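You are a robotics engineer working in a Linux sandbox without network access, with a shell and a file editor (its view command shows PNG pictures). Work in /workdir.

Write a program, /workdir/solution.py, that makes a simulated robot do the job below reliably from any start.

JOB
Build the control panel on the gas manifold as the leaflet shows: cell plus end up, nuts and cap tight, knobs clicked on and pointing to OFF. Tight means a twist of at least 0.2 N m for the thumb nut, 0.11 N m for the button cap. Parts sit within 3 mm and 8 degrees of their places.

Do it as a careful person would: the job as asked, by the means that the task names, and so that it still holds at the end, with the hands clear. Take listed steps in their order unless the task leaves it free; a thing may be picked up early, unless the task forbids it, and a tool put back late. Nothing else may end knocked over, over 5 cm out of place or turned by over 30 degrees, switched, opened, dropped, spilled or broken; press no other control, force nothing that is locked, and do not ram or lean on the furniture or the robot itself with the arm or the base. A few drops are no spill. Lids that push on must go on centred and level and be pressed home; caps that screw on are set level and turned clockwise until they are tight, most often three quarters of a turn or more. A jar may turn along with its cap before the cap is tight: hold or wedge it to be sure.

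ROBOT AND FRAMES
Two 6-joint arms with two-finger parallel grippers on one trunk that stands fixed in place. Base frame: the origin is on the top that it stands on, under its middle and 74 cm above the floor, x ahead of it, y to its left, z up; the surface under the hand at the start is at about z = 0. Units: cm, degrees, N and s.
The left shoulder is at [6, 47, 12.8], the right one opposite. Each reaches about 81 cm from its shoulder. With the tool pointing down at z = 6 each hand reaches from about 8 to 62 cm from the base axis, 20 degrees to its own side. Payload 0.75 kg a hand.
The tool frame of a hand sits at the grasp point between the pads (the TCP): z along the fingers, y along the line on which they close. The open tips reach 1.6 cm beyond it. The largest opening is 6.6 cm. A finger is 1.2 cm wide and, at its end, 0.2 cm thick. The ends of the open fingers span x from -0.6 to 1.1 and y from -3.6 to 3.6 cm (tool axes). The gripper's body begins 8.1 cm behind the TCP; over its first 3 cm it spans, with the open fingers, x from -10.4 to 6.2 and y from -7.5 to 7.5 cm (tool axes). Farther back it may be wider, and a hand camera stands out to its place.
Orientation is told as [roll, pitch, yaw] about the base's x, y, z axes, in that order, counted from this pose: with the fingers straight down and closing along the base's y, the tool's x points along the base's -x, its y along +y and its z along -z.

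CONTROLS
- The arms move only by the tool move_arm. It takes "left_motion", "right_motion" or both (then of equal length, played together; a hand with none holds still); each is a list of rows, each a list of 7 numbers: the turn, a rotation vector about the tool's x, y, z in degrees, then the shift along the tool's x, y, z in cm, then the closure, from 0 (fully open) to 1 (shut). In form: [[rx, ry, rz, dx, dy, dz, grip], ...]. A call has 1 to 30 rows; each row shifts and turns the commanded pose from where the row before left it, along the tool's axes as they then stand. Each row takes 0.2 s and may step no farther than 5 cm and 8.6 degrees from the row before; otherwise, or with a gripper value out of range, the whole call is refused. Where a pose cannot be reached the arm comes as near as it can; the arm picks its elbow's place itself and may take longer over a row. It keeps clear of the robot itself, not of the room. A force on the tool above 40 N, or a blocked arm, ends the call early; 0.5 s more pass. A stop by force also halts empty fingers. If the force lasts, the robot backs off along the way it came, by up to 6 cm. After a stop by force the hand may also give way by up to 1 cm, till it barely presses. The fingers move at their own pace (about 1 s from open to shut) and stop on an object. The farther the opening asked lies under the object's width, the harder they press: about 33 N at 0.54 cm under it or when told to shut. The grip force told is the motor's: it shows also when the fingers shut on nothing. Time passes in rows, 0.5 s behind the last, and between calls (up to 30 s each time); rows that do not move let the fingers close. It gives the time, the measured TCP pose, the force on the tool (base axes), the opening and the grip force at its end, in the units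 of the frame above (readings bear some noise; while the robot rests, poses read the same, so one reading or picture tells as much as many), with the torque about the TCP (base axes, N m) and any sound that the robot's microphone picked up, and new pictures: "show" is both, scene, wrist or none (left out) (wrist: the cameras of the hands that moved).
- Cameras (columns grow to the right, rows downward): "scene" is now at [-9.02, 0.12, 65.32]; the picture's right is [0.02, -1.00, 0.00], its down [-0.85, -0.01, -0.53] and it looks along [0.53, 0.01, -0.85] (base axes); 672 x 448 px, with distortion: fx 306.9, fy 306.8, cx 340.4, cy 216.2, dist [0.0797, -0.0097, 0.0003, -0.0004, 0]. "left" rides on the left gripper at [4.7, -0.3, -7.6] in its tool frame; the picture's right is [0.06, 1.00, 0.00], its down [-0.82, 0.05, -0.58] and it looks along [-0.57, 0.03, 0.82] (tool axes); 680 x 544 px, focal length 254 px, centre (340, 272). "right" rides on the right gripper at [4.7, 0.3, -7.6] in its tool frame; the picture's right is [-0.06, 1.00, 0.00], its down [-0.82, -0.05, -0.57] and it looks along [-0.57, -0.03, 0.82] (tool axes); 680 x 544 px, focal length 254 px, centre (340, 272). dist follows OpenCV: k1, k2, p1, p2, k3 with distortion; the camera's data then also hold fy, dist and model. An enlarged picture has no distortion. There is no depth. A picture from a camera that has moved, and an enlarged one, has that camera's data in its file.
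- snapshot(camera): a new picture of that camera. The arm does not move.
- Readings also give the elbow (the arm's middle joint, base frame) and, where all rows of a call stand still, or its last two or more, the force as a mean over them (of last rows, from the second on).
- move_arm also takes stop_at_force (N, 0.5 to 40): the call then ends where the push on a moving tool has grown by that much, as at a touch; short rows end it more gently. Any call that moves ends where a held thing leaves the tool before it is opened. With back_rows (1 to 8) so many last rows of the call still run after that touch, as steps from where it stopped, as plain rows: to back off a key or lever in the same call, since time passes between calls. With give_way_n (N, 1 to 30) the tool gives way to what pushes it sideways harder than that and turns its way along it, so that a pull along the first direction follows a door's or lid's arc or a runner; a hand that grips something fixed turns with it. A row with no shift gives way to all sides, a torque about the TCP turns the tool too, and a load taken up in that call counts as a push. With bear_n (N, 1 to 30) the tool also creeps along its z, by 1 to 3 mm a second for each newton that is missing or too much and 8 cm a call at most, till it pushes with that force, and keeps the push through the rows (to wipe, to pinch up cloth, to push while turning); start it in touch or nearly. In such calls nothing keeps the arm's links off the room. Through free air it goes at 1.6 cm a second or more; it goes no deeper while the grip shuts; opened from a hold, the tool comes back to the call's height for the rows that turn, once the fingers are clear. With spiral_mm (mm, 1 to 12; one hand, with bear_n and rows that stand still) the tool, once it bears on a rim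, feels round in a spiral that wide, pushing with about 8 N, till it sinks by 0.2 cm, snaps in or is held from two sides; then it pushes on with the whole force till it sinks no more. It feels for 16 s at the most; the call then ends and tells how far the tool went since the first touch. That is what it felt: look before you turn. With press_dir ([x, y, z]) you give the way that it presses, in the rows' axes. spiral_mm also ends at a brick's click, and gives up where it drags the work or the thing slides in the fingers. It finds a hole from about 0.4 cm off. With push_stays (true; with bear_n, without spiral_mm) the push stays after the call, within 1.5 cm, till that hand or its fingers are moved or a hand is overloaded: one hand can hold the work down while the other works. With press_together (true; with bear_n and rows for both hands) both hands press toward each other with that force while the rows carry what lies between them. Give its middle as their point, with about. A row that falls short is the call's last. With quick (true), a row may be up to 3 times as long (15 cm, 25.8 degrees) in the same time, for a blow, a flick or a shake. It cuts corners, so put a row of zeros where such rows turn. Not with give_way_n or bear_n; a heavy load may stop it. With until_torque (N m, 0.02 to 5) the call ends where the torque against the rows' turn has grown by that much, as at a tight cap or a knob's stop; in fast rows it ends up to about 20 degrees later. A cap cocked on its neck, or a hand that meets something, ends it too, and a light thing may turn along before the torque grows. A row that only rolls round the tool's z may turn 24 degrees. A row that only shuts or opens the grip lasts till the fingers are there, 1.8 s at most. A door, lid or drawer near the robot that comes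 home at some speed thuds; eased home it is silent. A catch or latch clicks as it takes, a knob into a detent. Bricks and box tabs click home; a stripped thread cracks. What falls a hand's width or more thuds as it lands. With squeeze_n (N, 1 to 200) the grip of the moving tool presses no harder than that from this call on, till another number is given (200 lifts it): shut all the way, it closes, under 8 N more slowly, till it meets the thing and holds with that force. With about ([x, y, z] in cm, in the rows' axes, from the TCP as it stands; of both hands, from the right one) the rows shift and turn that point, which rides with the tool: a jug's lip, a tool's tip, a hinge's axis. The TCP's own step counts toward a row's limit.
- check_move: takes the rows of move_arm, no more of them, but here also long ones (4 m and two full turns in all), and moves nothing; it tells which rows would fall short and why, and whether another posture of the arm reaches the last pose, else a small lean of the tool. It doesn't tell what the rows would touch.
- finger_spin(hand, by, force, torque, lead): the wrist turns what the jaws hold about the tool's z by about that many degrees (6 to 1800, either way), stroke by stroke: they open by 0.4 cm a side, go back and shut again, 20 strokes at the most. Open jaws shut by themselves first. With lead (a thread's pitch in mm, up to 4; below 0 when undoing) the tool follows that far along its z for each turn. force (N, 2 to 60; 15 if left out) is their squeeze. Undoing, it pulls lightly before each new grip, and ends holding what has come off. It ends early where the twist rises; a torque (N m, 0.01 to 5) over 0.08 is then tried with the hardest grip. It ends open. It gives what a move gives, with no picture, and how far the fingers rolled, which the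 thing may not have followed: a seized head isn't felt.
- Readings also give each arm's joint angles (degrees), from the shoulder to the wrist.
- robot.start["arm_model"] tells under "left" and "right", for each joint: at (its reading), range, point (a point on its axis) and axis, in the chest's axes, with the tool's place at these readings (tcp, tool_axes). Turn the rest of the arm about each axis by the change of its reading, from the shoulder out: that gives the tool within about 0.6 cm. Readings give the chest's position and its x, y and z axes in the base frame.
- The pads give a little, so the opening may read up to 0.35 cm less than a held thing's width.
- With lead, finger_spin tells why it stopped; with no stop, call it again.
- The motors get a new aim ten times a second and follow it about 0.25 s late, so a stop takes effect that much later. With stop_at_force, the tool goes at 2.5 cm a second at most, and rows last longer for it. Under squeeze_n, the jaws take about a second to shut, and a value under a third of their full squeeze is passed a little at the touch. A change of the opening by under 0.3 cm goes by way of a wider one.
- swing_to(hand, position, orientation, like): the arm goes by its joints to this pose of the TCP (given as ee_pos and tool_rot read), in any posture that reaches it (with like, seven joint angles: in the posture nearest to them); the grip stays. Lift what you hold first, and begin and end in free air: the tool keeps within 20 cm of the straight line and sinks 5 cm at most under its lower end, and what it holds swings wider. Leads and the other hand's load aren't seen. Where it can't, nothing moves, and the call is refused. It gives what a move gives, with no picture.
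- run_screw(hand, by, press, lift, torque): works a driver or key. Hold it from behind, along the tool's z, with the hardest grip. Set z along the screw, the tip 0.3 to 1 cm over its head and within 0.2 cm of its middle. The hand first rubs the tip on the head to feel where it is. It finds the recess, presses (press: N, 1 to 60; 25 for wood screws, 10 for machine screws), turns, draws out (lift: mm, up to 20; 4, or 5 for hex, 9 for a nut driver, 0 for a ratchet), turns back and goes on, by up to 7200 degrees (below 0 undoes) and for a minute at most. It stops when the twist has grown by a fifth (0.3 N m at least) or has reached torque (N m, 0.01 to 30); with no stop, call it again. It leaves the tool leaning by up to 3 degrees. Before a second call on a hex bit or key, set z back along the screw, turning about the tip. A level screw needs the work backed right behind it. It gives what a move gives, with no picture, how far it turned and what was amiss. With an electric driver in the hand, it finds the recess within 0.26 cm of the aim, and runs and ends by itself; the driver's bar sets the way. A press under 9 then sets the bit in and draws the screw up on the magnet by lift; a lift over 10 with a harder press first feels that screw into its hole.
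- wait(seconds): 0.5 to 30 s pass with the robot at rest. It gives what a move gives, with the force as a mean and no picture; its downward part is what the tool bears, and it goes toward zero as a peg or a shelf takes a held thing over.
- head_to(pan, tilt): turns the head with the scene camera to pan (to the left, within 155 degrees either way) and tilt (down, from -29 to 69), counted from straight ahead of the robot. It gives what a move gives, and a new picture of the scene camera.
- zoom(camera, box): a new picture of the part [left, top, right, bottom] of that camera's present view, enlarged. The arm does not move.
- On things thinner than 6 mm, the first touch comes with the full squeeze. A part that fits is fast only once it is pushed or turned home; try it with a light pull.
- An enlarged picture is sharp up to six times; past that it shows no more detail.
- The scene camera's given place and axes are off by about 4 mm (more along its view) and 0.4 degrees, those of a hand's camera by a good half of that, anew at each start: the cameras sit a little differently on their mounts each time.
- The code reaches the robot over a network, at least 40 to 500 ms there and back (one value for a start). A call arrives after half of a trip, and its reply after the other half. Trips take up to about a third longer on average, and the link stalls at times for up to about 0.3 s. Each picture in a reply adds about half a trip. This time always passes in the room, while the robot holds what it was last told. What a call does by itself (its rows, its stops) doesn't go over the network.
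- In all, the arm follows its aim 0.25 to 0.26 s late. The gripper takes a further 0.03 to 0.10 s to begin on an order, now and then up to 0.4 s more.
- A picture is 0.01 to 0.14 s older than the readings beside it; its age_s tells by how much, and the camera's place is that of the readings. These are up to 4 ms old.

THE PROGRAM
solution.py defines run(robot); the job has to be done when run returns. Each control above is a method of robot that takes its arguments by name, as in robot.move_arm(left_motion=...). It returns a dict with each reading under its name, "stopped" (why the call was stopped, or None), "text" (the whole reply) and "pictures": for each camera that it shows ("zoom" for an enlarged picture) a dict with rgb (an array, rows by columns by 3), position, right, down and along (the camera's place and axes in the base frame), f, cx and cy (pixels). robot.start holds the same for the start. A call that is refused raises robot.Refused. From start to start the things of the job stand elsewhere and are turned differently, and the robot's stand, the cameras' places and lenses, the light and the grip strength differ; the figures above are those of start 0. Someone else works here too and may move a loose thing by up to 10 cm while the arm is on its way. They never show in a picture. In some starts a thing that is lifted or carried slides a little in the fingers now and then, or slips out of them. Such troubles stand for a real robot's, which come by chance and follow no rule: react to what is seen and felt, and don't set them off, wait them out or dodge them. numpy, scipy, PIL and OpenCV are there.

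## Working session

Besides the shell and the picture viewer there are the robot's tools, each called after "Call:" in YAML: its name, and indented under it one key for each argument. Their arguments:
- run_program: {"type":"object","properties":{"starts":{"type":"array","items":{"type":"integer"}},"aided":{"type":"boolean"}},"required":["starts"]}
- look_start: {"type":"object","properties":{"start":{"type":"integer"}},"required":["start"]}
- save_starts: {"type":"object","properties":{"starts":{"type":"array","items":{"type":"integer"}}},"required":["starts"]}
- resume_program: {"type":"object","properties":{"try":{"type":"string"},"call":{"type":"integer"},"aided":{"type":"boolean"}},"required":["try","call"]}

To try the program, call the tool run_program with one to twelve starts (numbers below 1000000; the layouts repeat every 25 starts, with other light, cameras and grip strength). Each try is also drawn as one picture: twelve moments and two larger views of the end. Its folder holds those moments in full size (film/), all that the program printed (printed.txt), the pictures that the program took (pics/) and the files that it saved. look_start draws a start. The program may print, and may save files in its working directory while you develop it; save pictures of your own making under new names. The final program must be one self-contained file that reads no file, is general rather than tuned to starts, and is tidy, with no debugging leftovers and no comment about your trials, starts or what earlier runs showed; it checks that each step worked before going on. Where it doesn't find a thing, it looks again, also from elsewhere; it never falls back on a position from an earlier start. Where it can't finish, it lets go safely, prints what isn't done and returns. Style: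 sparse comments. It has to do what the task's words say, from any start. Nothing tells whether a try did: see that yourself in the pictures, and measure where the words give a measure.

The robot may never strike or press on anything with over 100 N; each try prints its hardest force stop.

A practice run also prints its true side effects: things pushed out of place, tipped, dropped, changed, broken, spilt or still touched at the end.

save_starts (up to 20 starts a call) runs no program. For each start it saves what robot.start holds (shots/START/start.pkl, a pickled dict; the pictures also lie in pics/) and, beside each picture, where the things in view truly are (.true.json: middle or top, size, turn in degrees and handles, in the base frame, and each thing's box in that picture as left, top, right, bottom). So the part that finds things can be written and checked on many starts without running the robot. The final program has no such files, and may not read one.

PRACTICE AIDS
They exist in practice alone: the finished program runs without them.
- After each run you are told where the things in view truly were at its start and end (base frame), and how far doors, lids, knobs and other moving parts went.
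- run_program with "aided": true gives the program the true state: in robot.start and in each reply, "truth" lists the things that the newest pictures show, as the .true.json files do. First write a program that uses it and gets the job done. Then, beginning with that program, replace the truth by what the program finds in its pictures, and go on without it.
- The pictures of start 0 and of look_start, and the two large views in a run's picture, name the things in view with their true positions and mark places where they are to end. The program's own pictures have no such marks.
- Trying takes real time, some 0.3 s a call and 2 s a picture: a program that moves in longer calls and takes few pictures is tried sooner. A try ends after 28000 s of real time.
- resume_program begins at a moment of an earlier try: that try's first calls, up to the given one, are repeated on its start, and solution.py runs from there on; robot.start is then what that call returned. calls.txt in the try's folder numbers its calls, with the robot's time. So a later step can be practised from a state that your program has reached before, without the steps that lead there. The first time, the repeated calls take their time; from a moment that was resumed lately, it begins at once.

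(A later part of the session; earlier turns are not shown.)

```bash
cd /workdir/dev; cat p1_geom.py p2_shapes.py p3_parts.py
```

```text
"""Builds the burner panel: valves, fascia, thumb nuts, dial rings, knobs, cell and button cap.

Lengths are in cm, angles in degrees, poses are 4 x 4 matrices.
"""
import copy
import functools
import itertools

import cv2
import numpy as np
from scipy import ndimage
from scipy.optimize import least_squares
from scipy.spatial import ConvexHull
from scipy.spatial.transform import Rotation

# ---------------------------------------------------------------- geometry

X, Y, Z = np.eye(3)
DOWN = np.diag([-1.0, 1.0, -1.0])
inv = np.linalg.inv
norm = np.linalg.norm


def unit(v):
    return v / np.maximum(norm(v, axis=-1, keepdims=True), 1e-9)


def wrap(angle):
    return (angle + 180) % 360 - 180


def turn(vector):
    return Rotation.from_rotvec(vector, degrees=True).as_matrix()


def turn_of(R):
    return Rotation.from_matrix(R[:3, :3]).as_rotvec(degrees=True)


def pose(p=(0, 0, 0), R=None):
    T = np.eye(4)
    T[:3, 3] = p
    if R is not None:
        T[:3, :3] = R
    return T


def flat_pose(x, y, z=0.0, yaw=0.0):
    return pose((x, y, z), turn(yaw * Z))


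def shifted(T, d):
    return pose(d) @ T


def nudged(T, v):
    """T shifted by v[:3] and turned about its own origin by v[3:], both in the outer axes."""
    return pose(T[:3, 3] + v[:3], turn(v[3:]) @ T[:3, :3])


def gap(A, B):
    """The nudge that takes B to A."""
    return np.r_[A[:3, 3] - B[:3, 3], turn_of(A[:3, :3] @ B[:3, :3].T)]


def apply(T, P):
    return np.asarray(P, float) @ T[:3, :3].T + T[:3, 3]


def apply_each(poses, P):
    return P @ poses[:, :3, :3].transpose(0, 2, 1) + poses[:, None, :3, 3]


def heading(v):
    return float(np.degrees(np.arctan2(v[1], v[0])))


def angle_between(a, b):
    return float(np.degrees(np.arccos(np.clip(unit(a) @ unit(b), -1, 1))))


def swing(a, b):
    """The shortest rotation that takes direction a to b."""
    return turn(unit(np.cross(a, b)) * angle_between(a, b))


def tool_axes(yaw, lean=0.0):
    """Fingers down, camera looking along yaw; lean swings the fingertips forward."""
    return turn(yaw * Z) @ turn(-lean * Y) @ DOWN


# ---------------------------------------------------------------- shapes

def line(a, b, step):
    a, b = np.asarray(a, float), np.asarray(b, float)
    n = max(2, int(norm(b - a) / step))
    return a + np.outer((np.arange(n) + 0.5) / n, b - a), np.tile(unit(b - a), (n, 1))


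def circle(centre, r, step):
    a = np.linspace(0, 2 * np.pi, max(12, int(2 * np.pi * r / step)), endpoint=False)
    return (np.asarray(centre, float) + r * np.c_[np.cos(a), np.sin(a), 0 * a],
            np.c_[-np.sin(a), np.cos(a), 0 * a])


def blocks(planes, P, eye):
    """Which sight lines from P to the eye pass through the convex body N x <= b."""
    N, b = planes
    start, rate = P @ N.T - b, (eye - P) @ N.T
    t = -start / np.where(np.abs(rate) < 1e-9, 1e-9, rate)
    enter = np.where(rate < 0, t, 0).max(1)
    leave = np.where(rate >= 0, t, 1).min(1)
    return leave > enter + 1e-6


class Prism:
    """An upright convex prism; its edges may be rounded."""

    def __init__(self, outline, z0, z1, bevel=0.0, foot=False):
        V = np.c_[np.asarray(outline, float), np.zeros(len(outline))]
        side = unit(np.cross(np.roll(V, -1, 0) - V, Z))
        self.planes = np.r_[side, [Z, -Z]], np.r_[(side * V).sum(1), z1, -z0] - 0.02 - 0.45 * bevel
        self.bounds = V.min(0) + z0 * Z, V.max(0) + z1 * Z
        before = np.roll(side, 1, 0)
        V = V - bevel * (side + before) / (1 + (side * before).sum(1, keepdims=True))
        low, high = V + (z0 + bevel) * Z, V + (z1 - bevel) * Z
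        self.bevel, self.grazing, self.rims = bevel, 0 if foot else 0.2, []
        for i in range(len(V)):
            j = (i + 1) % len(V)
            self.rims += [(high[i], high[j], Z, side[i]), (low[i], high[i], before[i], side[i])]
            if foot:
                self.rims.append((low[i], low[j], -Z, side[i]))

    def edges(self, eye, step):
        for a, b, n1, n2 in self.rims:
            sight = unit(eye - (a + b) / 2)
            f1, f2 = sight @ n1, sight @ n2
            if max(f1, f2) < 0 or norm(b - a) < step:
                continue
            if min(f1, f2) <= self.grazing:
                out = unit(np.cross(b - a, sight))
                out = self.bevel * out * np.sign(out @ (n1 + n2))
                yield (*line(a + out, b + out, step), 1.0)
            elif min(f1, f2) > 0.2:
                out = self.bevel * unit(n1 + n2)
                yield (*line(a + out, b + out, step), 0.3 if self.bevel else 0.7)

    def hides(self, P, eye):
        return blocks(self.planes, P, eye)


def box(x0, x1, y0, y1, z0, z1, **options):
    return Prism([(x0, y0), (x1, y0), (x1, y1), (x0, y1)], z0, z1, **options)


class Lathe:
    """A convex turned body from (radius, height) pairs; a bore makes it a cup open at the top."""

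    def __init__(self, profile, bore=None, foot=True, rim=True, creases=0.4, flat=-np.inf):
        self.profile, self.bore, self.foot, self.rim, self.creases, self.flat = profile, bore, foot, rim, creases, flat
        r = max(profile)[0]
        self.bounds = (-r, -r, profile[0][1]), (r, r, profile[-1][1])
        a = np.linspace(0, 2 * np.pi, 16, endpoint=False)
        N, b = [[Z, -Z]], [[profile[-1][1] - 0.02, -profile[0][1] - 0.02]]
        for (r0, z0), (r1, z1) in zip(profile, profile[1:]):
            slope = (r1 - r0) / (z1 - z0)
            N.append(np.c_[np.cos(a), np.sin(a), np.full(16, -slope)])
            b.append(np.full(16, 0.98 * r0 - 0.02 - slope * z0))
        self.planes = np.concatenate(N), np.concatenate(b)

    def edges(self, e, step):
        found = []
        slopes = [(r1 - r0) / (z1 - z0) for (r0, z0), (r1, z1) in zip(self.profile, self.profile[1:])]
        for i, (r, z) in enumerate(self.profile):
            if i == 0 and not self.foot:
                continue
            P, T = circle((0, 0, z), r, step)
            sight, radial = e - P, P * (1, 1, 0) / r
            below = -sight[:, 2] if i == 0 else (sight * (radial - slopes[i - 1] * Z)).sum(1)
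            above = sight[:, 2] if i == len(slopes) else (sight * (radial - slopes[i] * Z)).sum(1)
            rim, crease = below * above <= 0, (below > 0) & (above > 0)
            found += [(P[rim], T[rim], 1.0), (P[crease], T[crease], self.creases)]
        for (r0, z0), (r1, z1), slope in zip(self.profile, self.profile[1:], slopes):
            c = (r0 + slope * (e[2] - z0)) / max(np.hypot(e[0], e[1]), 1e-6)
            if abs(c) < 1 and z1 - z0 > step:
                for a in np.arctan2(e[1], e[0]) + np.arccos(c) * np.array([1, -1]):
                    d = np.array([np.cos(a), np.sin(a), 0])
                    found.append((*line(r0 * d + z0 * Z, r1 * d + z1 * Z, step), 1.0))
        if self.bore and self.rim and e[2] > self.profile[-1][1]:
            found.append((*circle((0, 0, self.profile[-1][1]), self.bore, step), 0.8))
        return [(P[P[:, 0] > self.flat], T[P[:, 0] > self.flat], w) for P, T, w in found if w]

    def hides(self, P, e):
        hidden = blocks(self.planes, P, e)
        top = self.profile[-1][1]
        if self.bore and e[2] > top:
            through = P + (e - P) * ((top - P[:, 2]) / (e[2] - P[:, 2] + 1e-9))[:, None]
            hidden &= np.maximum(norm(through[:, :2], axis=1), norm(P[:, :2], axis=1)) > self.bore
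        return hidden


class Hull:
    """The convex body around some corners; it hides things but shows no edges."""

    def __init__(self, corners):
        self.corners = np.array(corners, float)
        faces = np.unique(ConvexHull(self.corners).equations.round(6), axis=0)
        self.planes = faces[:, :3], -faces[:, 3]
        self.bounds = self.corners.min(0), self.corners.max(0)

    def edges(self, eye, step):
        return ()

    def hides(self, P, eye):
        return blocks(self.planes, P, eye)


class Mark:
    """A hole's rim or a painted outline on a face that looks up (or down)."""

    planes = None

    def __init__(self, centre, radius=None, outline=None, facing=1, weight=1.0):
        self.centre, self.radius, self.outline = np.asarray(centre, float), radius, outline
        self.facing, self.weight = facing, weight

    def edges(self, eye, step):
        if unit(eye - self.centre)[2] * self.facing < 0.15:
            return
        if self.radius:
            yield (*circle(self.centre, self.radius, step / 2), self.weight)
        else:
            V = self.centre + np.c_[self.outline, np.zeros(len(self.outline))]
            for a, b in zip(V, np.roll(V, -1, 0)):
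                yield (*line(a, b, step / 2), self.weight)


class Wire:
    """A straight edge."""

    planes = None

    def __init__(self, a, b, weight=1.0):
        self.ends, self.weight = (a, b), weight

    def edges(self, eye, step):
        yield (*line(*self.ends, step), self.weight)


class Shape:
    """Bodies and other shapes, each alone or as a pair with its pose."""

    def __init__(self, *items):
        self.members, self.clouds = [], {}
        for item in items:
            item, T = item if isinstance(item, tuple) else (item, np.eye(4))
            inner = item.members if isinstance(item, Shape) else [(item, np.eye(4), None)]
            self.members += [(body, T @ U, inv(T @ U)) for body, U, _ in inner]
        self.solids = [member for member in self.members if member[0].planes]
        self.centres = np.array([apply(T, np.mean(body.bounds, 0)) for body, T, _ in self.solids]).reshape(-1, 3)
        self.radii = np.array([norm(np.subtract(*body.bounds)) / 2 for body, _, _ in self.solids])

    def hides(self, P, eye):
        hidden = np.zeros(len(P), bool)
        arms = self.centres - eye
        near = (arms ** 2).sum(1)[:, None] - (arms @ unit(P - eye).T) ** 2 < self.radii[:, None] ** 2
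        for (body, _, back), some in zip(self.solids, near):
            if some.any():
                hidden[some] |= body.hides(apply(back, P[some]), apply(back, eye))
        return hidden

    def edges(self, eye, step):
        """Points, tangents and weights of the edges seen from the eye."""
        found = [(apply(T, P), D @ T[:3, :3].T, np.full(len(P), w)) for body, T, back in self.members
                 for P, D, w in body.edges(apply(back, eye), step)]
        P, D, w = (np.concatenate(column) for column in zip(*found))
        seen = ~self.hides(P, eye)
        return P[seen], D[seen], w[seen]

    def skins(self, step):
        """For each body, points on its surface about a step apart."""
        if step not in self.clouds:
            self.clouds[step] = [apply(T, skin(body, step)) for body, T, _ in self.solids]
        return self.clouds[step]

    def cloud(self, step):
        return np.concatenate(self.skins(step))


@functools.cache
def skin(body, step):
    axes = [np.linspace(a, b, int((b - a) / step) + 2) for a, b in zip(*body.bounds)]
    P = np.stack(np.meshgrid(*axes), -1).reshape(-1, 3)
    outside = P @ body.planes[0].T - body.planes[1]
    depth, face = outside.max(1), outside.argmax(1)
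    return (P - (depth - 0.02)[:, None] * body.planes[0][face])[np.abs(depth) < 0.6 * step]


# ---------------------------------------------------------------- the parts
# The manifold's frame lies on the mat under its middle, x to the rear (OFF), y to the gas inlet.

SEATS = (13.6, 6.8, 0.0, -6.8)
STUDS = (18.65, -18.65)
TUBE = -13.33
PLATE_TOP, RAIL_TOP, POST_TOP, TUBE_TOP, STUD_TOP = 0.8, 2.96, 5.18, 6.52, 6.76


def manifold_shape():
    bodies = [box(-3.32, 3.32, -20.68, 20.68, 0, PLATE_TOP, bevel=0.1),
              box(-1.2, 1.2, -9.15, 16.0, PLATE_TOP, RAIL_TOP, bevel=0.06, foot=True),
              (Lathe([(1.075, 2.18), (1.075, TUBE_TOP)], bore=0.75, foot=False), flat_pose(0, TUBE)),
              (Lathe([(1.27, PLATE_TOP), (1.27, 2.18)]), flat_pose(0, TUBE))]
    for y in SEATS:
        bodies += [Mark((0, y, RAIL_TOP), 0.48),
                   box(-1.68, -1.37, y - 0.98, y + 0.98, PLATE_TOP, 4.15, bevel=0.05, foot=True),
                   box(1.62, 2.26, y + 0.61, y + 0.95, PLATE_TOP, 4.3, bevel=0.05),
                   box(1.62, 2.26, y - 0.95, y - 0.61, PLATE_TOP, 4.3, bevel=0.05)]
    a = np.radians(np.arange(6) * 60)
    for y in STUDS:
        bodies += [Prism(np.c_[0.8 * np.cos(a), y + 0.8 * np.sin(a)], PLATE_TOP, POST_TOP, foot=True),
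                   (Lathe([(0.29, POST_TOP), (0.29, STUD_TOP - 0.12), (0.2, STUD_TOP)], foot=False), flat_pose(0, y))]
    return Shape(*bodies)


MANIFOLD = manifold_shape()
FASCIA_TOP = 5.38
LEAFLET = Shape((box(0, 0.3, -21.2, 21.2, 0, 30, foot=True), pose(R=turn(30 * Y))))
CARTON = Shape(box(0, 10, -11, 11, 0, 12.2, foot=True))
BOARD = Shape(box(-6.5, 6.5, -6, 6, 0, 1.6), *[Mark((x, y, 1.6), 0.48) for x in (-3.6, 3.6) for y in (-3.25, 3.25)])
BLOCK = Shape(box(-2, 2, -2, 2, 0, 2.2, foot=True), Mark((0, 0, 2.2), 0.75))
STAND = Shape((Lathe([(5.6, 0), (5.6, 3)]), np.eye(4)), (Lathe([(3.0, 0), (3.0, 42)]), pose(R=turn(-6 * Y))),
              *[(Lathe(profile), flat_pose(6, y)) for y in (47, -47) for profile in ([(11.5, 0), (11.5, 2)], [(8, 0), (7.5, 15)])])


class Kind:
    """A kind of part, upright on its frame's origin, with x along its nozzle or pointer."""

    def __init__(self, name, colour, body, trim, size, grips, rests, turns=False):
        self.name, self.colour, self.grips, self.turns = name, colour, grips, turns
        self.body, self.trim, self.shape = body, trim, Shape(body, trim)
        self.radius, self.height = size
        self.middle = np.array([0, 0, self.height / 2])
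        self.rests = [np.eye(4)]
        for vector in rests:
            R = turn(vector)
            self.rests.append(pose(-R @ self.middle * (1, 1, 0) - Z * (self.shape.cloud(0.1) @ R[2]).min(), R))


def across(height, width, depth):
    """Grips all round a turned part: the point between the pads, their line, the width, the tips' depth."""
    return [((0, 0, height), turn(a * Z) @ Y, width, depth) for a in range(0, 180, 15)]


VALVE_BRASS = Shape(box(-1.185, 1.185, -1.185, 1.185, 0.86, 3.03, bevel=0.15, foot=True),
                    Lathe([(0.32, 0), (0.445, 0.15), (0.445, 0.86)]), Lathe([(0.745, 3.03), (0.745, 3.67), (0.57, 3.85)]),
                    (Lathe([(0.49, 1.2), (0.49, 2.28), (0.27, 2.56)]), pose(1.9 * Z, turn(90 * Y))))
VALVE = Kind('valve', 'brass', VALVE_BRASS, Shape(Lathe([(0.39, 3.85), (0.39, 5.17)], foot=False, flat=-0.2)),
             (2.6, 5.2), [((0, 0, 2.0), Y, 2.4, 0.45), ((0.7, 0, 1.9), X, 3.8, 0.6)],
             [-90 * Y, 90 * X, -90 * X], turns=True)
CHANNEL = Shape(box(-3, 3, -20.4, 20.4, 1.65, 1.8),
                *[Hull(list(itertools.product((2.85 * s, 2.98 * s), (-20.38, 20.38), (0.02, 1.7)))) for s in (1, -1)],
                *[Wire((3 * s, -20.4, 0), (3 * s, 20.4, 0), 0.4) for s in (1, -1)])
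FASCIA = Kind('fascia', 'steel', CHANNEL,
              Shape(Mark((0, TUBE, 1.8), 1.16), *[Mark((0, y, 1.8), 0.82 if y in SEATS else 0.35) for y in SEATS + STUDS]),
              (20.6, 1.8), [((0, y, 1.0), X, 6.0, 0.4) for y in (0, -2, 2, -4, 4)], [], turns=True)
NUT = Kind('thumb nut', 'blue', Shape(Lathe([(1.27, 0.5), (1.27, 1.66)]), Lathe([(0.76, 0), (0.76, 0.5)])),
           Shape(Mark((0, 0, 1.66), 0.327), Mark((0, 0, 0), 0.327, facing=-1)),
           (1.3, 1.7), across(1.1, 2.5, 0.7), [180 * Y, 90 * Y])
RING = Kind('dial ring', 'steel',
            Shape(Lathe([(2.4, 0), (2.4, 0.24)], bore=2.3, rim=False), Lathe([(2.354, 0.24), (2.354, 1.18)], bore=2.055, foot=False)),
            Shape(Mark((0, 0, 0.2), 0.835), Mark((0, 0, 0), 0.835, facing=-1)),
            (2.4, 1.2), across(0.65, 4.8, 0.3), [180 * Y, 90 * Y])
KNOB = Kind('knob', 'black',
            Shape(Lathe([(1.89, 0), (1.89, 0.51), (1.8, 0.72)], creases=0), Lathe([(1.8, 0.72), (1.717, 2.47), (1.59, 2.6)], foot=False, creases=0)),
            Shape(Mark((0, 0, 2.6), outline=[(0.28, -0.148), (1.6, -0.148), (1.6, 0.148), (0.28, 0.148)])),
            (1.9, 2.6), across(1.8, 3.5, 0.35), [180 * Y, 94 * Y], turns=True)
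CELL = Kind('cell', 'brass', Shape(Lathe([(0.72, 0), (0.72, 3.66)])),
            Shape(Lathe([(0.72, 3.66), (0.72, 4.55), (0.72, 4.88)], foot=False), Lathe([(0.235, 4.88), (0.235, 5.02)])),
            (0.72, 5.05), across(4.1, 1.44, 0.2), [90 * Y])
CAP = Kind('button cap', 'red', Shape(Lathe([(1.58, 0), (1.58, 1.9), (1.43, 2.04)])), Shape(Lathe([(0.79, 2.04), (0.79, 2.31)])),
           (1.6, 2.35), across(1.1, 3.15, 0.45), [180 * Y, 90 * Y])


class Thing:
    def __init__(self, kind, T, score=0.0):
        self.kind, self.T, self.score = kind, T, score

    @property
    def middle(self):
        return apply(self.T, self.kind.middle)

    @property
    def floor(self):
        return apply(self.T, self.kind.shape.cloud(0.2))[:, 2].min()
```

```bash
cd /workdir/dev; cat p4_fit.py p5_kin.py
```

```text
# ---------------------------------------------------------------- fitting shapes to pictures

class View:
    """A picture with its camera's pose; `blind` marks the pixels that the robot covers."""

    def __init__(self, picture, camera=None):
        rgb = picture['rgb']
        self.f, self.c = picture['f'], np.array([picture['cx'], picture['cy']])
        if 'dist' in picture:
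            K = np.array([[self.f, 0, self.c[0]], [0, picture['fy'], self.c[1]], [0, 0, 1]])
            flat = np.array([[self.f, 0, self.c[0]], [0, self.f, self.c[1]], [0, 0, 1]])
            rgb = cv2.undistort(rgb, K, np.array(picture['dist'], float), None, flat)
        self.rgb = rgb
        self.size = np.array(rgb.shape[1::-1])
        self.camera = camera_of(picture) if camera is None else camera
        self.blind = np.zeros(rgb.shape[:2], np.uint8)
        self.cover, self.maps, self.mat = [], {}, None
        r, g, b = cv2.split(cv2.GaussianBlur(rgb.astype(np.float32), (0, 0), 0.7))
        self.tones = cv2.merge([(r + g + b) / 3, 1.6 * (r - g), 0.8 * (g - b)])

    @property
    def eye(self):
        return self.camera[:3, 3]

    def seen_from(self, frame):
        """The same view with its poses told in another frame."""
        view = copy.copy(self)
        view.camera, view.cover = inv(frame) @ self.camera, [(shape, inv(frame) @ T) for shape, T in self.cover]
        return view

    def project(self, P):
        Q = apply(inv(self.camera), P)
        return Q[..., :2] / np.maximum(Q[..., 2:], 0.3) * self.f + self.c

    def ray(self, uv):
        uv = np.asarray(uv, float)
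        return unit(np.concatenate([(uv - self.c) / self.f, np.ones_like(uv[..., :1])], -1)) @ self.camera[:3, :3].T

    def on_level(self, uv, z):
        d = self.ray(uv)
        return self.eye + d * (z - self.eye[2]) / np.minimum(d[..., 2:], -0.02)

    def scale_at(self, p):
        return self.f / max(apply(inv(self.camera), p)[2], 2.0)

    def shows(self, uv, margin=3):
        return ((uv >= margin) & (uv < self.size - 1 - margin)).all(-1)

    def edges(self, shape, T, step):
        """The shape's edge samples that this view shows, in the shape's frame."""
        P, D, w = shape.edges(apply(inv(T), self.eye), step)
        W = apply(T, P)
        keep = self.shows(self.project(W)) & (apply(inv(self.camera), W)[:, 2] > 2)
        for other, U in self.cover:
            keep &= ~other.hides(apply(inv(U), W), apply(inv(U), self.eye))
        return P[keep], D[keep], w[keep]

    def normals(self, W, D):
        uv = self.project(W)
        along = unit(self.project(W + 0.02 * D) - uv)
        return uv, along[:, ::-1] * (1, -1)

    def nearest_edges(self, uv, normal, window):
        """The offset of the likeliest edge along each normal, and how clear it is (0 to 1)."""
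        offsets = np.arange(-int(2 * window) - 3, int(2 * window) + 4)
        along = normal[:, ::-1] * (1, -1)
        tones = 0
        for side in (-1.5, 0, 1.5):
            at = ((uv + side * along)[:, None] + offsets[:, None] * normal[:, None]).astype(np.float32)
            tones = tones + cv2.remap(self.tones, at, None, cv2.INTER_LINEAR, borderMode=cv2.BORDER_REPLICATE) / 3
        slope = norm(tones[:, 2:] - tones[:, :-2], axis=-1)
        before, here, after = slope[:, :-2], slope[:, 1:-1], slope[:, 2:]
        strength = here / (tones[:, 2:-2, 0] + 14)
        clear = strength ** 2 / (strength ** 2 + 0.012) * ((here >= before) & (here >= after))
        k = (clear * strength ** 0.3 * np.exp(-0.5 * (offsets[2:-2] / window) ** 2)).argmax(1)
        a, b, c, clear = (values[np.arange(len(k)), k] for values in (before, here, after, clear))
        return offsets[2:-2][k] + np.clip(0.5 * (a - c) / np.minimum(a - 2 * b + c, -1e-6), -0.5, 0.5), clear

    def silhouette(self, shape, T, step=0.4):
        mask = np.zeros(self.rgb.shape[:2], np.uint8)
        for P in shape.skins(step):
            cv2.fillConvexPoly(mask, cv2.convexHull((8 * self.project(apply(T, P))).astype(np.int32)), 1, shift=3)
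        return mask

    def colours(self):
        """Soft masks of the parts' colours, judged against the mat's."""
        if 'colours' not in self.maps:
            r, g, b = cv2.split(np.log((cv2.GaussianBlur(self.rgb.astype(np.float32), (0, 0), 1) + 4) / self.mat))
            light, red, yellow = (r + g + b) / 3, r - g, g - b
            green = (np.abs(red) < 0.05) & (np.abs(yellow) < 0.06) & (light > -0.9)
            if green.mean() > 0.03:
                light -= np.percentile(light[green], 60)

            def over(x, level, width):
                return np.clip((x - level) / width + 0.5, 0, 1)

            plain = over(0.12, yellow, 0.1) * over(red, 0.1, 0.08) * over(0.5, red, 0.1)
            self.maps['colours'] = {
                'brass': over(yellow, 0.42, 0.12) * over(red, 0.15, 0.1), 'red': over(red, 0.7, 0.2) * over(0.3, yellow, 0.2),
                'blue': over(-0.3, yellow, 0.1) * over(-0.05, red, 0.1), 'black': plain * over(-0.6, light, 0.25),
                'steel': plain * over(light, -0.7, 0.25) * over(0.02, yellow, 0.06),
                'card': over(yellow, 0.14, 0.1) * over(red, 0.25, 0.1)}
        return self.maps['colours']

    def edge_maps(self, blur):
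        """Soft maps of where edges of eight directions lie."""
        if blur in self.maps:
            return self.maps[blur]
        tones = cv2.GaussianBlur(self.tones, (0, 0), max(0.6, blur / 3))
        gain = max(1, blur / 3) / 4 / (tones[..., :1] + 14)
        gx, gy = (cv2.Sobel(tones, cv2.CV_32F, *d) * gain for d in ((1, 0), (0, 1)))
        size = np.sqrt((gx * gx + gy * gy).sum(-1)) + 1e-6
        maps = []
        for a in np.arange(8) * np.pi / 8:
            share = ((np.float32(np.cos(a)) * gx + np.float32(np.sin(a)) * gy) ** 2).sum(-1) / size ** 2
            strength = cv2.GaussianBlur(share ** 4 * size ** 2 / (size ** 2 + 0.012), (0, 0), blur / 2)
            maps.append(strength - cv2.blur(strength, (int(6 * blur) | 1,) * 2))
        self.maps[blur] = np.array(maps) * (self.blind == 0)
        return self.maps[blur]


def camera_of(picture):
    axes = np.array([picture['right'], picture['down'], picture['along']]).T
    return pose(picture['position'], Rotation.from_matrix(axes).as_matrix())


def mat_colour(picture):
    rgb = picture['rgb'].reshape(-1, 3).astype(np.float32) + 4
    green = rgb[:, 1] / np.sqrt(rgb[:, 0] * rgb[:, 2])
    return np.median(rgb[(green > np.percentile(green, 90)) & (rgb[:, 1] > 50)], 0)


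class Fit:
    """A fitted pose, the share of its edges that were found, and the information on its nudge."""

    def __init__(self, T, share=0.0, count=0, information=None):
        self.T, self.share, self.count, self.information = T, share, count, information


def edge_scores(view, shape, poses, blur, step):
    """How well the shape's edges lie on the picture's at each pose; all poses are near the first."""
    P, D, w = view.edges(shape, poses[0], step)
    maps = view.edge_maps(blur)
    scores = []
    for chunk in np.array_split(poses, len(poses) // 400 + 1):
        uv = view.project(apply_each(chunk, P))
        d = view.project(apply_each(chunk, P + 0.02 * D)) - uv
        k = np.round(np.arctan2(d[..., 1], d[..., 0]) * 8 / np.pi + 4).astype(int) % 8
        u, v = np.moveaxis(np.clip(np.round(uv), 0, view.size - 1).astype(int), -1, 0)
        scores.append((maps[k, v, u] * view.shows(uv)) @ w)
    return np.concatenate(scores)


def search(view, shape, poses, blur, step, best=1):
    return poses[np.argsort(-edge_scores(view, shape, poses, blur, step), kind='stable')[:best]]


def refine(views, shape, T, spread, reach=8, step=0.3, prior=None):
    """Pulls the shape's edges onto those in the views; spread is the doubt on each part of a nudge."""
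    prior = T if prior is None else prior
    stiffness = np.diag(1 / np.square(np.maximum(spread, 1e-4)))
    for window in np.geomspace(reach, 1.5, 7):
        rows, found, total = [], 0.0, 0.0
        for view in views:
            P, D, w = view.edges(shape, T, step)
            if not len(P):
                continue
            uv, n = view.normals(apply(T, P), D @ T[:3, :3].T)
            at, clear = view.nearest_edges(uv, n, window)
            rows.append((view, P, n, uv + at[:, None] * n, w * clear))
            found += (w * (clear > 0.2) * (np.abs(at) < 1.8)).sum()
            total += w.sum()
        if total < 6:
            return Fit(prior)
        for _ in range(3):
            H, slope = np.zeros((6, 6)), np.zeros(6)
            for view, P, n, target, w in rows:
                W = apply(T, P)
                Q = apply(inv(view.camera), W)
                miss = ((view.project(W) - target) * n).sum(1)
                pull = np.c_[n, -(n * Q[:, :2]).sum(1) / Q[:, 2]] * view.f / Q[:, 2:] @ view.camera[:3, :3].T
                J = np.c_[pull, np.radians(np.cross(W - T[:3, 3], pull))]
                weight = w / (1 + (miss / (0.6 * window)) ** 2) ** 2 * min(1, 40 / w.sum().clip(1)) / (0.5 * window) ** 2
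                H += J.T @ (J * weight[:, None])
                slope += J.T @ (weight * miss)
            T = nudged(T, -np.linalg.solve(H + stiffness, slope + stiffness @ gap(T, prior)))
    return Fit(T, found / total, total, H)


def grid(T, spans, steps):
    """T itself, then nudges of it on a grid."""
    axes = [np.arange(-int(s / d), int(s / d) + 1) * d for s, d in zip(spans, steps)]
    v = np.r_[np.zeros((1, 6)), np.stack(np.meshgrid(*axes), -1).reshape(-1, 6)]
    poses = np.tile(T, (len(v), 1, 1))
    poses[:, :3, 3] += v[:, :3]
    poses[:, :3, :3] = turn(v[:, 3:]) @ T[:3, :3]
    return poses


# ---------------------------------------------------------------- kinematics
# Joints: waist, shoulder, elbow, forearm roll, wrist pitch, wrist roll.

SHOULDER_Y = {'left': 47.0, 'right': -47.0}
UPPER_ARM, FOREARM, HAND = 30.594, 30.0, 19.97
JOINT_AXES = (Z, Y, Y, Z, Y, Z)
LINKS = (0, UPPER_ARM, 0, FOREARM, 0, HAND)
LOWER = np.array([-170, -80, 7, -100, 14, -168])
UPPER = np.array([170, 79, 160, 100, 123, 168])


def shoulder(side):
    return np.array([6.0, SHOULDER_Y[side], 12.8])


def joint_frames(side, q):
    """The frame after each joint, then the tool's."""
    frames, T = [], pose(shoulder(side))
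    for axis, c, s, length in zip(JOINT_AXES, np.cos(np.radians(q)), np.sin(np.radians(q)), LINKS):
        R = [[c, -s, 0], [s, c, 0], [0, 0, 1]] if axis[2] else [[c, 0, s], [0, 1, 0], [-s, 0, c]]
        frames.append(T @ pose(R=R))
        T = frames[-1] @ pose(length * Z)
    return frames + [T]


def forward(side, q):
    return joint_frames(side, q)[-1]


def inverse(side, T):
    """Joint angles, elbow up, for one pose or many; the elbow reads zero where a pose is out of reach."""
    w = T[..., :3, 3] - HAND * T[..., :3, 2] - shoulder(side)
    d = norm(w, axis=-1)
    bend = np.pi - np.arccos(np.clip((UPPER_ARM ** 2 + FOREARM ** 2 - d * d) / (2 * UPPER_ARM * FOREARM), -1, 1))
    lift = np.arccos(w[..., 2] / d) - np.arctan2(FOREARM * np.sin(bend), UPPER_ARM + FOREARM * np.cos(bend))
    waist = np.arctan2(w[..., 1], w[..., 0])
    cw, sw, cp, sp = np.cos(waist), np.sin(waist), np.cos(lift + bend), np.sin(lift + bend)
    rows = [cw * cp, sw * cp, -sp, -sw, cw, 0 * d, cw * sp, sw * sp, cp]
    W = np.stack(rows, -1).reshape(T[..., :3, :3].shape) @ T[..., :3, :3]
    angles = [waist, lift, bend, np.arctan2(W[..., 1, 2], W[..., 0, 2]),
              np.arccos(np.clip(W[..., 2, 2], -1, 1)), np.arctan2(W[..., 2, 1], -W[..., 2, 0])]
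    return np.degrees(np.stack(angles, -1))


def jacobian(side, q):
    """The tool's shift (cm) and turn (radians) for a radian at each joint."""
    frames = joint_frames(side, q)
    axes = np.array([F[:3, :3] @ a for F, a in zip(frames, JOINT_AXES)])
    arms = frames[-1][:3, 3] - np.array([F[:3, 3] for F in frames[:-1]])
    return np.c_[np.cross(axes, arms), axes].T


def read_pose(reply, side):
    R = Rotation.from_euler('xyz', reply[side + '_tool_rot'], degrees=True).as_matrix() @ DOWN
    return pose(reply[side + '_ee_pos'], R)
```

```bash
cd /workdir/dev; cat p6_arm.py p70_calib.py p71_find.py
```

```text
# ---------------------------------------------------------------- an arm

OPEN = 6.6
WRIST, ALL_JOINTS = [3, 4, 5], [0, 1, 2, 3, 4, 5]


FINGER_LEVELS = ((1.6, -0.23, 0.75, 0.0, 0.22), (-2.9, -1.88, 1.7, 0.44, 2.1), (-5.2, -3.1, 2.6, 0.6, 2.7),
                 (-6.6, -3.3, 2.7, 0.7, 2.8))
PALM = Shape(box(-6.0, 4.0, -7.5, 7.5, -14, -8.1), box(-11.0, -5.0, -3.0, 3.0, -16, -8.1),
             box(2.5, 6.4, -1.7, 1.7, -11, -6.9), box(-4.5, 4.5, -4.5, 4.5, -24, -14))


@functools.cache
def fingers(width, margin=0.0):
    """Both fingers in the tool's frame, from their height, x span and y span at some levels."""
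    return Shape(*[Hull([(x, s * (width / 2 + y), z + margin) for z, x0, x1, y0, y1 in levels
                         for x in (x0 - margin, x1 + margin) for y in (y0 - margin, y1 + margin)])
                   for s in (1, -1) for levels in zip(FINGER_LEVELS, FINGER_LEVELS[1:])])


def finger_outlines(width):
    ends = (((0.65, -0.013, 1.59), (-0.13, -0.013, 1.59)), ((-0.3, 0.007, 1.39), (-1.3, 0.284, -1.41)),
            ((0.783, 0.267, 1.44), (1.078, 0.885, -0.01)))
    return Shape(*[Wire(*(np.array(pair) + width / 2 * Y) * (1, s, 1)) for pair in ends for s in (1, -1)])


class Trouble(Exception):
    """A step did not go as planned."""


class Arm:
    """Moves a hand in true poses, making up for the joints' offsets and friction."""

    def __init__(self, robot, side):
        self.robot, self.side = robot, side
        self.offsets = np.zeros(6)
        self.given_mount = inv(read_pose(robot.start, side)) @ camera_of(robot.start['pictures'][side])
        self.mount = self.given_mount
        self.lead = {1: np.array([0.13, 0.5, 0.15, 0.13, 0.13, 0.13]),
                     -1: np.array([-0.13, -1.4, -0.55, -0.13, -0.2, -0.13])}
        self.closure, self.load, self.grasp, self.heard = 0.0, None, None, []
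        self.first = robot.start['pictures'][side]
        self.mat = mat_colour(self.first)
        self.take(robot.start)
        self.lose_aim()

    def take(self, reply):
        self.reply = reply
        self.q = inverse(self.side, read_pose(reply, self.side))
        self.width = reply[self.side + '_grip_width']
        self.force = np.array(reply[self.side + '_force'])
        if reply.get('heard'):
            self.heard.append(reply['heard'])
        return reply

    def lose_aim(self):
        self.aim, self.way, self.aim_known = self.q.copy(), np.zeros(6), False

    @property
    def tool(self):
        return forward(self.side, self.q + self.offsets)

    def joints_for(self, T):
        return inverse(self.side, T) - self.offsets

    def reaches(self, T, margin=0.0):
        q = self.joints_for(T)
        return bool((q > LOWER + margin).all() and (q < UPPER - margin).all())

    def rows_between(self, start, end):
        step = inv(forward(self.side, start)) @ forward(self.side, end)
        if norm(step[:3, 3]) < 4.7 and norm(turn_of(step)) < 8.3:
            return [[*map(float, turn_of(step)), *map(float, step[:3, 3]), self.closure]]
        return self.rows_between(start, (start + end) / 2) + self.rows_between((start + end) / 2, end)

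    def play(self, rows, aim, **options):
        """Plays rows that lead to a joint aim. Returns why they ended early, or None."""
        for i in range(0, len(rows), 30):
            reply = self.take(self.robot.move_arm(**{self.side + '_motion': rows[i:i + 30]}, **options))
            short = [key for key in reply if 'out of reach' in key or 'short' in key]
            if reply['stopped'] or short:
                self.lose_aim()
                self.aim_known = 'now the measured' in (reply['stopped'] or '')
                return reply['stopped'] or short[0]
        self.aim = aim.copy()
        return None

    def send(self, aims, **options):
        rows = [row for start, end in zip([self.aim] + aims, aims) for row in self.rows_between(start, end)]
        return self.play(rows, aims[-1], **options)

    def roll(self, angle, pace, **options):
        """Turns the wrist alone, by about `pace` degrees a row."""
        n = int(abs(angle) / pace) + 1
        self.way[5] = np.sign(angle)
        return self.play([[0, 0, float(angle / n), 0, 0, 0, self.closure]] * n, self.aim + angle * np.eye(6)[5], **options)

    def set_aim(self):
        """Restores the knowledge of the commanded pose; the hand must be in free air."""
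        T = forward(self.side, self.q + (self.lead[1] + self.lead[-1]) / 2)
        angles = Rotation.from_matrix(T[:3, :3] @ DOWN).as_euler('xyz', degrees=True)
        self.take(self.robot.swing_to(hand=self.side, position=T[:3, 3].tolist(), orientation=angles.tolist(),
                                      like=list(self.reply[self.side + '_joint angles'])))
        self.aim, self.way, self.aim_known = inverse(self.side, T), np.zeros(6), True

    def follow(self, path, free=True, **options):
        """Leads the joints along a path of angles, each aim ahead of its joint by the friction band."""
        start, aims = self.q.copy(), []
        lead, turned, way = self.aim - self.q, self.q.copy(), self.way.copy()
        for q in path:
            moved = np.abs(q - turned) > 0.08
            now = np.where(moved, np.sign(q - turned), way)
            lead = np.where(now != way, np.where(now > 0, self.lead[1], self.lead[-1]), lead)
            way, turned = now, np.where(moved, q, turned)
            aims.append(q + lead)
        stopped = self.send(aims + aims[-1:], **options)
        if stopped:
            return stopped
        self.way = way
        last = path[-min(len(path), 5)] if len(path) > 5 else start
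        for j in np.flatnonzero((self.q - last) * way > 0.6) if free and self.aim_known else ():
            band = self.lead[int(way[j])]
            band[j] += (0.7 if j == 1 else 0.3) * (self.aim[j] - self.q[j] - band[j])
        return None

    def straight(self, A, B, spacing=0.25):
        """True joint angles along the line from A to B, where it is within reach."""
        start, end = inverse(self.side, A), inverse(self.side, B)
        n = int(max(norm(B[:3, 3] - A[:3, 3]), np.abs(end - start).max() / 5) / spacing) + 2
        s = np.linspace(0, 1, n)[:, None]
        blend = start + s * (end - start)
        poses = np.array([forward(self.side, q) for q in blend])
        poses[:, :3, 3] = A[:3, 3] + s * (B[:3, 3] - A[:3, 3])
        q = inverse(self.side, poses)
        return np.where(((q > LOWER) & (q < UPPER)).all(), q, blend)

    def path(self, goals, speed):
        """Joint angles, a row apart, for straight moves through the goals that ease in and out."""
        rows = []
        for A, B in zip([self.tool, *goals], goals):
            points = self.straight(A, B, 0.6)
            poses = [forward(self.side, q) for q in points]
            steps = np.array([gap(b, a) for a, b in zip(poses, poses[1:])])
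            effort = np.r_[0, np.cumsum(np.maximum(norm(steps[:, :3], axis=1) / speed, norm(steps[:, 3:], axis=1) / 38) + 1e-6)]
            if effort[-1] < 0.01 and B is not goals[-1]:
                continue
            n = int(effort[-1] / 0.2) + 2
            pace = np.minimum(np.minimum(np.arange(n) + 0.7, np.arange(n)[::-1] + 0.45), 1)
            marks = np.cumsum(pace) / pace.sum() * effort[-1]
            rows += list(np.array([np.interp(marks, effort, column) for column in points.T]).T - self.offsets)
        return rows

    def move(self, *goals, speed=18.0, **options):
        stopped = self.follow(self.path(goals, speed), **options)
        if stopped:
            raise Trouble(stopped)

    def raised(self, T, height):
        """T lifted, and drawn in toward the shoulder as far as that takes."""
        T = shifted(T, height * Z)
        w = T[:3, 3] - HAND * T[:3, 2] - shoulder(self.side)
        spare = np.sqrt(max(60.0 ** 2 - w[2] ** 2, 0)) - norm(w[:2])
        return shifted(T, min(spare, 0) * unit(w * (1, 1, 0)))

    def looking_at(self, point, yaw, lean, distance):
        R = tool_axes(yaw, lean)
        return pose(point - distance * R @ turn(-13 * Y) @ Z - R @ self.mount[:3, 3], R)

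    def miss(self, goal, point):
        """How far the given point of the tool, and its attitude, are from the goal."""
        return gap(goal @ pose(point), self.tool @ pose(point))

    def rates(self, point):
        """The nudge of a point of the tool for a degree at each joint."""
        J = jacobian(self.side, self.q + self.offsets)
        return np.r_[np.radians(J[:3] + np.cross(J[3:].T, self.tool[:3, :3] @ point).T), J[3:]]

    def creep(self, shift, steer, point):
        """A short straight step, along with a sideways and spinning correction by the wrist alone."""
        J = self.rates(point)
        change = np.linalg.solve(J, np.r_[shift, 0, 0, 0])
        if norm(steer[:2]) > 0.025 or abs(steer[5]) > 0.1:
            change[WRIST] += np.linalg.solve(J[np.ix_([0, 1, 5], WRIST)], steer[[0, 1, 5]])
        self.step(change)

    def trim(self, goal, point=(0, 0, 0), side=0.08, height=0.2, tilt=1.2, spin=1.0):
        """Closes in on the goal, with as few of the big, sticky joints as will do, and at last with none."""
        limits = np.array([side, side, height, tilt, tilt, spin])
        for attempt in range(6):
            miss = self.miss(goal, point) / limits
            if attempt >= 3:
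                miss[2:5] = 0
            if max(norm(miss[:2]), abs(miss[2]), norm(miss[3:5]), abs(miss[5])) < 1:
                return
            J = self.rates(point) / limits[:, None]
            for joints in (WRIST, [1] + WRIST, [0] + WRIST, [0, 1] + WRIST, [1, 2] + WRIST, ALL_JOINTS):
                step = np.zeros(6)
                step[joints] = np.linalg.lstsq(J[:, joints], miss, rcond=None)[0]
                left = miss - J @ step
                if max(abs(left[2]), norm(left[3:5])) < 0.75 or attempt >= 3:
                    break
            self.step(step)

    def step(self, change, **options):
        """A small change of the joints' angles; joints that are not asked to move keep their aim."""
        way = np.where(np.abs(change) > 0.04, np.sign(change), 0)
        middle = (self.lead[1] + self.lead[-1]) / 2
        fresh = self.q + change + middle + 0.85 * (np.where(way > 0, self.lead[1], self.lead[-1]) - middle)
        aim = np.where(way == 0, self.aim, np.where(way == self.way, self.aim + change, fresh))
        self.way = np.where(way == 0, self.way, way)
        stopped = self.send([(self.aim + aim) / 2, aim], **options)
        if stopped:
            raise Trouble(stopped)

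    def relax(self):
        """Takes the spring out of the joints, so that the hand stays put when it lets go."""
        if self.aim_known:
            self.way = np.zeros(6)
            self.send([self.q + (self.lead[1] + self.lead[-1]) / 2] * 2)

    def feel_for_hole(self, force, width):
        down = self.tool[:3, :3].T @ -Z
        if not self.send([self.aim] * 2, bear_n=force, spiral_mm=width, press_dir=down.tolist()):
            self.lose_aim()

    def spin(self, angle, torque, pitch):
        """Screws on what lies between the jaws. Gives the angle rolled and whether the torque was reached."""
        reply = self.take(self.robot.finger_spin(hand=self.side, by=angle, torque=torque, lead=pitch))
        self.closure = float(np.clip(1 - self.width / OPEN, 0, 1))
        self.lose_aim()
        return reply.get('fingers rolled', 0), 'torque asked for' in (reply['stopped'] or '')

    def set_width(self, width, squeeze=200):
        self.closure = float(np.clip(1 - width / OPEN, 0, 1))
        self.send([self.aim], squeeze_n=squeeze)

    def shoot(self, around=None, size=0.0):
        """A picture from the hand, enlarged to about `size` cm around a point if one is given."""
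        if around is None:
            picture = self.robot.snapshot(camera=self.side)['pictures'][self.side]
        else:
            picture = enlarge(self.robot, self.side, self.first, apply(inv(self.tool @ self.mount), around), size)
        view = View(picture)
        view.mat = self.mat
        view.q, view.width = inverse(self.side, view.camera @ inv(self.given_mount)), self.width
        self.place_view(view)
        return view

    def place_view(self, view):
        view.tool = forward(self.side, view.q + self.offsets)
        view.camera = view.tool @ self.mount
        view.cover = [(fingers(round(view.width, 1), 0.07), view.tool)]
        view.blind[:] = 0
        for body, _, _ in view.cover[0][0].members:
            outline = cv2.convexHull(view.project(apply(view.tool, body.corners)).astype(np.int32))
            cv2.fillConvexPoly(view.blind, outline, 1)


def enlarge(robot, camera, lens, point, height):
    """An enlarged picture about `height` cm high around a point given in the camera's frame."""
    size = np.array(lens['rgb'].shape[1::-1])
    half = size / 2 * np.clip(height / point[2] * lens['f'] / size[1], 1 / 6, 0.95)
    centre = np.clip(point[:2] / point[2] * lens['f'] + (lens['cx'], lens['cy']), half, size - half)
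    corners = [int(round(v)) for v in (*(centre - half), *(centre + half))]
    return robot.zoom(camera=camera, box=corners)['pictures']['zoom']


# ---------------------------------------------------------------- calibration

class Calibration:
    """Finds the joints' offsets, the hand cameras' places and the manifold's pose from sightings."""

    DOUBT = np.r_[0.7, 0.5, 0.5, np.tile([1.5, 1.5, 1.5, 3, 3, 5, 0.25, 0.25, 0.25, 0.25, 0.25, 0.25], 2)]
    PLAY = np.diag(np.square([0.08, 0.08, 0.08, 0.3, 0.3, 0.3]))

    def __init__(self, arms, manifold):
        self.arms, self.first_guess, self.manifold = arms, manifold, manifold
        self.sightings, self.values = [], np.zeros(27)

    def see_fingers(self, arm, view):
        view.camera, view.cover = arm.given_mount, []
        view.blind[:] = 0
        shape = finger_outlines(view.width)
        guess = search(view, shape, grid(np.eye(4), [0.7] * 3 + [0] * 3, [0.07] * 3 + [1] * 3), 6, 0.15)[0]
        fit = refine([view], shape, guess, [0.3] * 3 + [0.25] * 3, reach=8, step=0.08, prior=np.eye(4))
        if fit.share > 0.7:
            doubt = inv(fit.information + 1e-3 * np.eye(6)) + np.diag(np.square([0.04, 0.02, 0.04, 0.1, 0.1, 0.1]))
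            self.add(arm, None, view.camera, fit.T, doubt)
        return fit.share > 0.7

    def see_manifold(self, arm, view, shape):
        hand = view.tool @ pose(-8 * Z)
        span = (1.5, 1.5, 2) if self.count(arm) >= 2 else (5, 5, 10)
        guesses = hand @ grid(np.eye(4), (0, 0, 0, *span), (1, 1, 1, 0.5, 0.5, 1)) @ inv(hand) @ self.manifold
        fit = max((refine([view], shape, T, [3, 3, 3, 6, 6, 6], reach=10)
                   for T in search(view, shape, guesses, 7, 0.8, best=45)[::15]), key=lambda f: f.share)
        fit = refine([view], shape, fit.T, [3, 3, 3, 6, 6, 6], reach=3, step=0.2)
        if fit.share > 0.7:
            lever = np.eye(6)
            lever[:3, 3:] = np.radians(np.cross(np.eye(3), fit.T[:3, 3] - view.tool[:3, 3])).T
            self.add(arm, view.q, view.camera, fit.T, inv(fit.information) + lever @ self.PLAY @ lever.T)
        return fit

    def count(self, arm):
        return sum(who is arm and q is not None for who, q, *_ in self.sightings)

    def add(self, arm, q, camera, T, doubt):
        self.sightings.append((arm, q, camera, T, np.linalg.cholesky(inv(doubt)).T))
        self.values = least_squares(self.misses, self.values, loss='soft_l1', x_scale=self.DOUBT, ftol=1e-4).x
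        self.misses(self.values)

    def misses(self, values):
        self.manifold = nudged(self.first_guess, np.r_[values[:2], 0, 0, 0, values[2]])
        for arm, own in zip(self.arms, values[3:].reshape(2, 12)):
            arm.offsets, arm.mount = own[:6].copy(), nudged(arm.given_mount, own[6:])
        found = [values / self.DOUBT]
        for arm, q, camera, T, weight in self.sightings:
            seen = np.eye(4) if q is None else inv(forward(arm.side, q + arm.offsets)) @ self.manifold
            found.append(weight @ gap(camera @ inv(arm.mount) @ seen, T))
        return np.concatenate(found)


# ---------------------------------------------------------------- finding things

ON_TABLE = [1, 1, 0.01, 0.01, 0.01, 15]


def agreement(view, kind, T):
    """How well the part's colour fills its outline and ends there, from -1 to 1."""
    inside = view.silhouette(kind.body, T)
    reach = 2 * int(0.3 * view.scale_at(T[:3, 3])) + 3
    around = cv2.dilate(inside, np.ones((reach, reach), np.uint8)) > inside
    colour, clear = view.colours()[kind.colour], (view.blind | view.silhouette(kind.trim, T)) == 0
    inside, around = colour[clear & (inside > 0)], colour[clear & around]
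    return inside.mean() - around.mean() if len(inside) > 20 and len(around) > 20 else 0.0


def read_pointer(view, T):
    """The knob's pose, turned to where its white line is."""
    a, r = np.meshgrid(np.radians(np.arange(360)), np.linspace(0.45, 1.35, 10), indexing='ij')
    P = np.stack([r * np.cos(a), r * np.sin(a), np.full(a.shape, KNOB.height)], -1)
    light = cv2.remap(view.tones, view.project(apply(T, P)).astype(np.float32), None, cv2.INTER_LINEAR)[..., 0]
    light = ndimage.gaussian_filter1d(light.mean(1), 4, mode='wrap')
    return T @ flat_pose(0, 0, 0, light.argmax()) if light.max() > 1.5 * np.median(light) else T


def settle(view, kind, T, spread, reach=0.45, prior=None):
    """Fits a part near T; reach is in cm."""
    scale = view.scale_at(T[:3, 3])
    if kind is KNOB:
        T = read_pointer(view, refine([view], KNOB.body, T, spread, max(3, reach * scale), 5 / scale, prior).T)
        reach, prior = reach / 2, None if prior is None else pose(prior[:3, 3], swing(T[:3, 2], prior[:3, 2]) @ T[:3, :3])
    return refine([view], kind.shape, T, spread, max(3, reach * scale), np.clip(5 / scale, 0.08, 0.25), prior)


def identify(view, kind, guesses, span, spread=ON_TABLE):
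    """The best fit of a part among guesses of its pose, each of which may be `span` off."""
    scale = view.scale_at(guesses[0][:3, 3])
    blur = float(np.clip(round(0.3 * scale), 3, 12))
    step = 0.6 * blur / scale
    leads = []
    for T in guesses:
        poses = grid(T, [span, span, 0, 0, 0, 0], [step, step, 1, 1, 1, 1])
        scores = edge_scores(view, kind.shape, poses, blur, max(0.3, kind.radius / 20))
        leads.append((scores.max(), poses[scores.argmax()]))
    leads = sorted(leads, key=lambda lead: -lead[0])[:16]
    leads = sorted(leads, key=lambda lead: -lead[0] * (0.3 + agreement(view, kind, lead[1])))[:5]
    fits = [settle(view, kind, T, spread) for _, T in leads]
    return max((Thing(kind, f.T, f.share + agreement(view, kind, f.T) - 0.2 * (f.T[2, 2] < 0.9)) for f in fits), key=lambda thing: thing.score)


def resting_poses(kind, x, y, z=0.0):
    return [flat_pose(x, y, z, yaw) @ rest for rest in kind.rests
            for yaw in (range(0, 360, 15) if kind is VALVE or abs(rest[2, 2]) < 0.9 else [0])]


def seeds(view, kind, taken):
    """Places on the table where the picture shows a patch of the part's colour and size."""
    cell = 0.3
    P = np.stack(np.meshgrid(np.arange(-4, 76, cell), np.arange(-66, 62, cell), [min(kind.height / 2, 1.6)], indexing='ij'), -1)[:, :, 0]
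    uv = view.project(P)
    colour = view.colours()[kind.colour] * (taken == 0) * (view.blind == 0)
    colour = cv2.remap(colour, uv.astype(np.float32), None, cv2.INTER_LINEAR)
    size = min(kind.radius, 1.3 if kind is VALVE else 9) / cell
    patch = cv2.GaussianBlur(colour, (0, 0), 0.6 * size) - cv2.GaussianBlur(colour, (0, 0), 1.8 * size)
    peaks = (patch == ndimage.maximum_filter(patch, int(2.2 * size) | 1)) & (patch > 0.09)
    return P[peaks & view.shows(uv, 6)]


def find_parts(views, kinds, furniture):
    """All parts of these kinds that lie on the table in the views, the clearest first."""
    places = []
    for view in views:
        view.cover += furniture
        taken = np.max([view.silhouette(shape, T, 0.8) for shape, T in furniture], 0)
        places += [(kind, p) for kind in kinds for p in seeds(view, kind, taken)]
    things, tried = [], []
    for kind, p in places:
        if any(kind is other and norm(p - q) < 1.2 for other, q in tried):
            continue
        tried.append((kind, p))
        view = max(views, key=lambda v: np.min([v.project(p), v.size - v.project(p)]))
        things.append(identify(view, kind, resting_poses(kind, *p[:2]), 1.5))
    found = []
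    for thing in sorted(things, key=lambda thing: -thing.score):
        if thing.score > 1.1 and all(norm(thing.middle - other.middle) > 2.4 for other in found):
            found.append(thing)
    return found


def find_fixed(view, shape, T, spans):
    guess = search(view, shape, grid(T, [*spans[:2], 0, 0, 0, spans[2]], [0.5, 0.5, 1, 1, 1, 1.5]), 2.5, 0.8)[0]
    return refine([view], shape, guess, [2, 2, 0.01, 0.01, 0.01, 3], reach=3)


def find_fascia(whole, tiles):
    poses = np.concatenate([grid(flat_pose(24, 0, 0, yaw), [20, 24, 0, 0, 0, 0], [0.6, 1.2, 1, 1, 1, 1]) for yaw in range(-45, 46, 2)])
    fits = [refine(tiles, FASCIA.shape, T @ flat_pose(0, 0, 0, yaw), ON_TABLE, reach=10)
            for T in search(whole, FASCIA.body, poses, 2.5, 1.5, best=30)[::6] for yaw in (0, 180)]
    best = max(fits, key=lambda fit: fit.share)
    return Thing(FASCIA, best.T, best.share)
```

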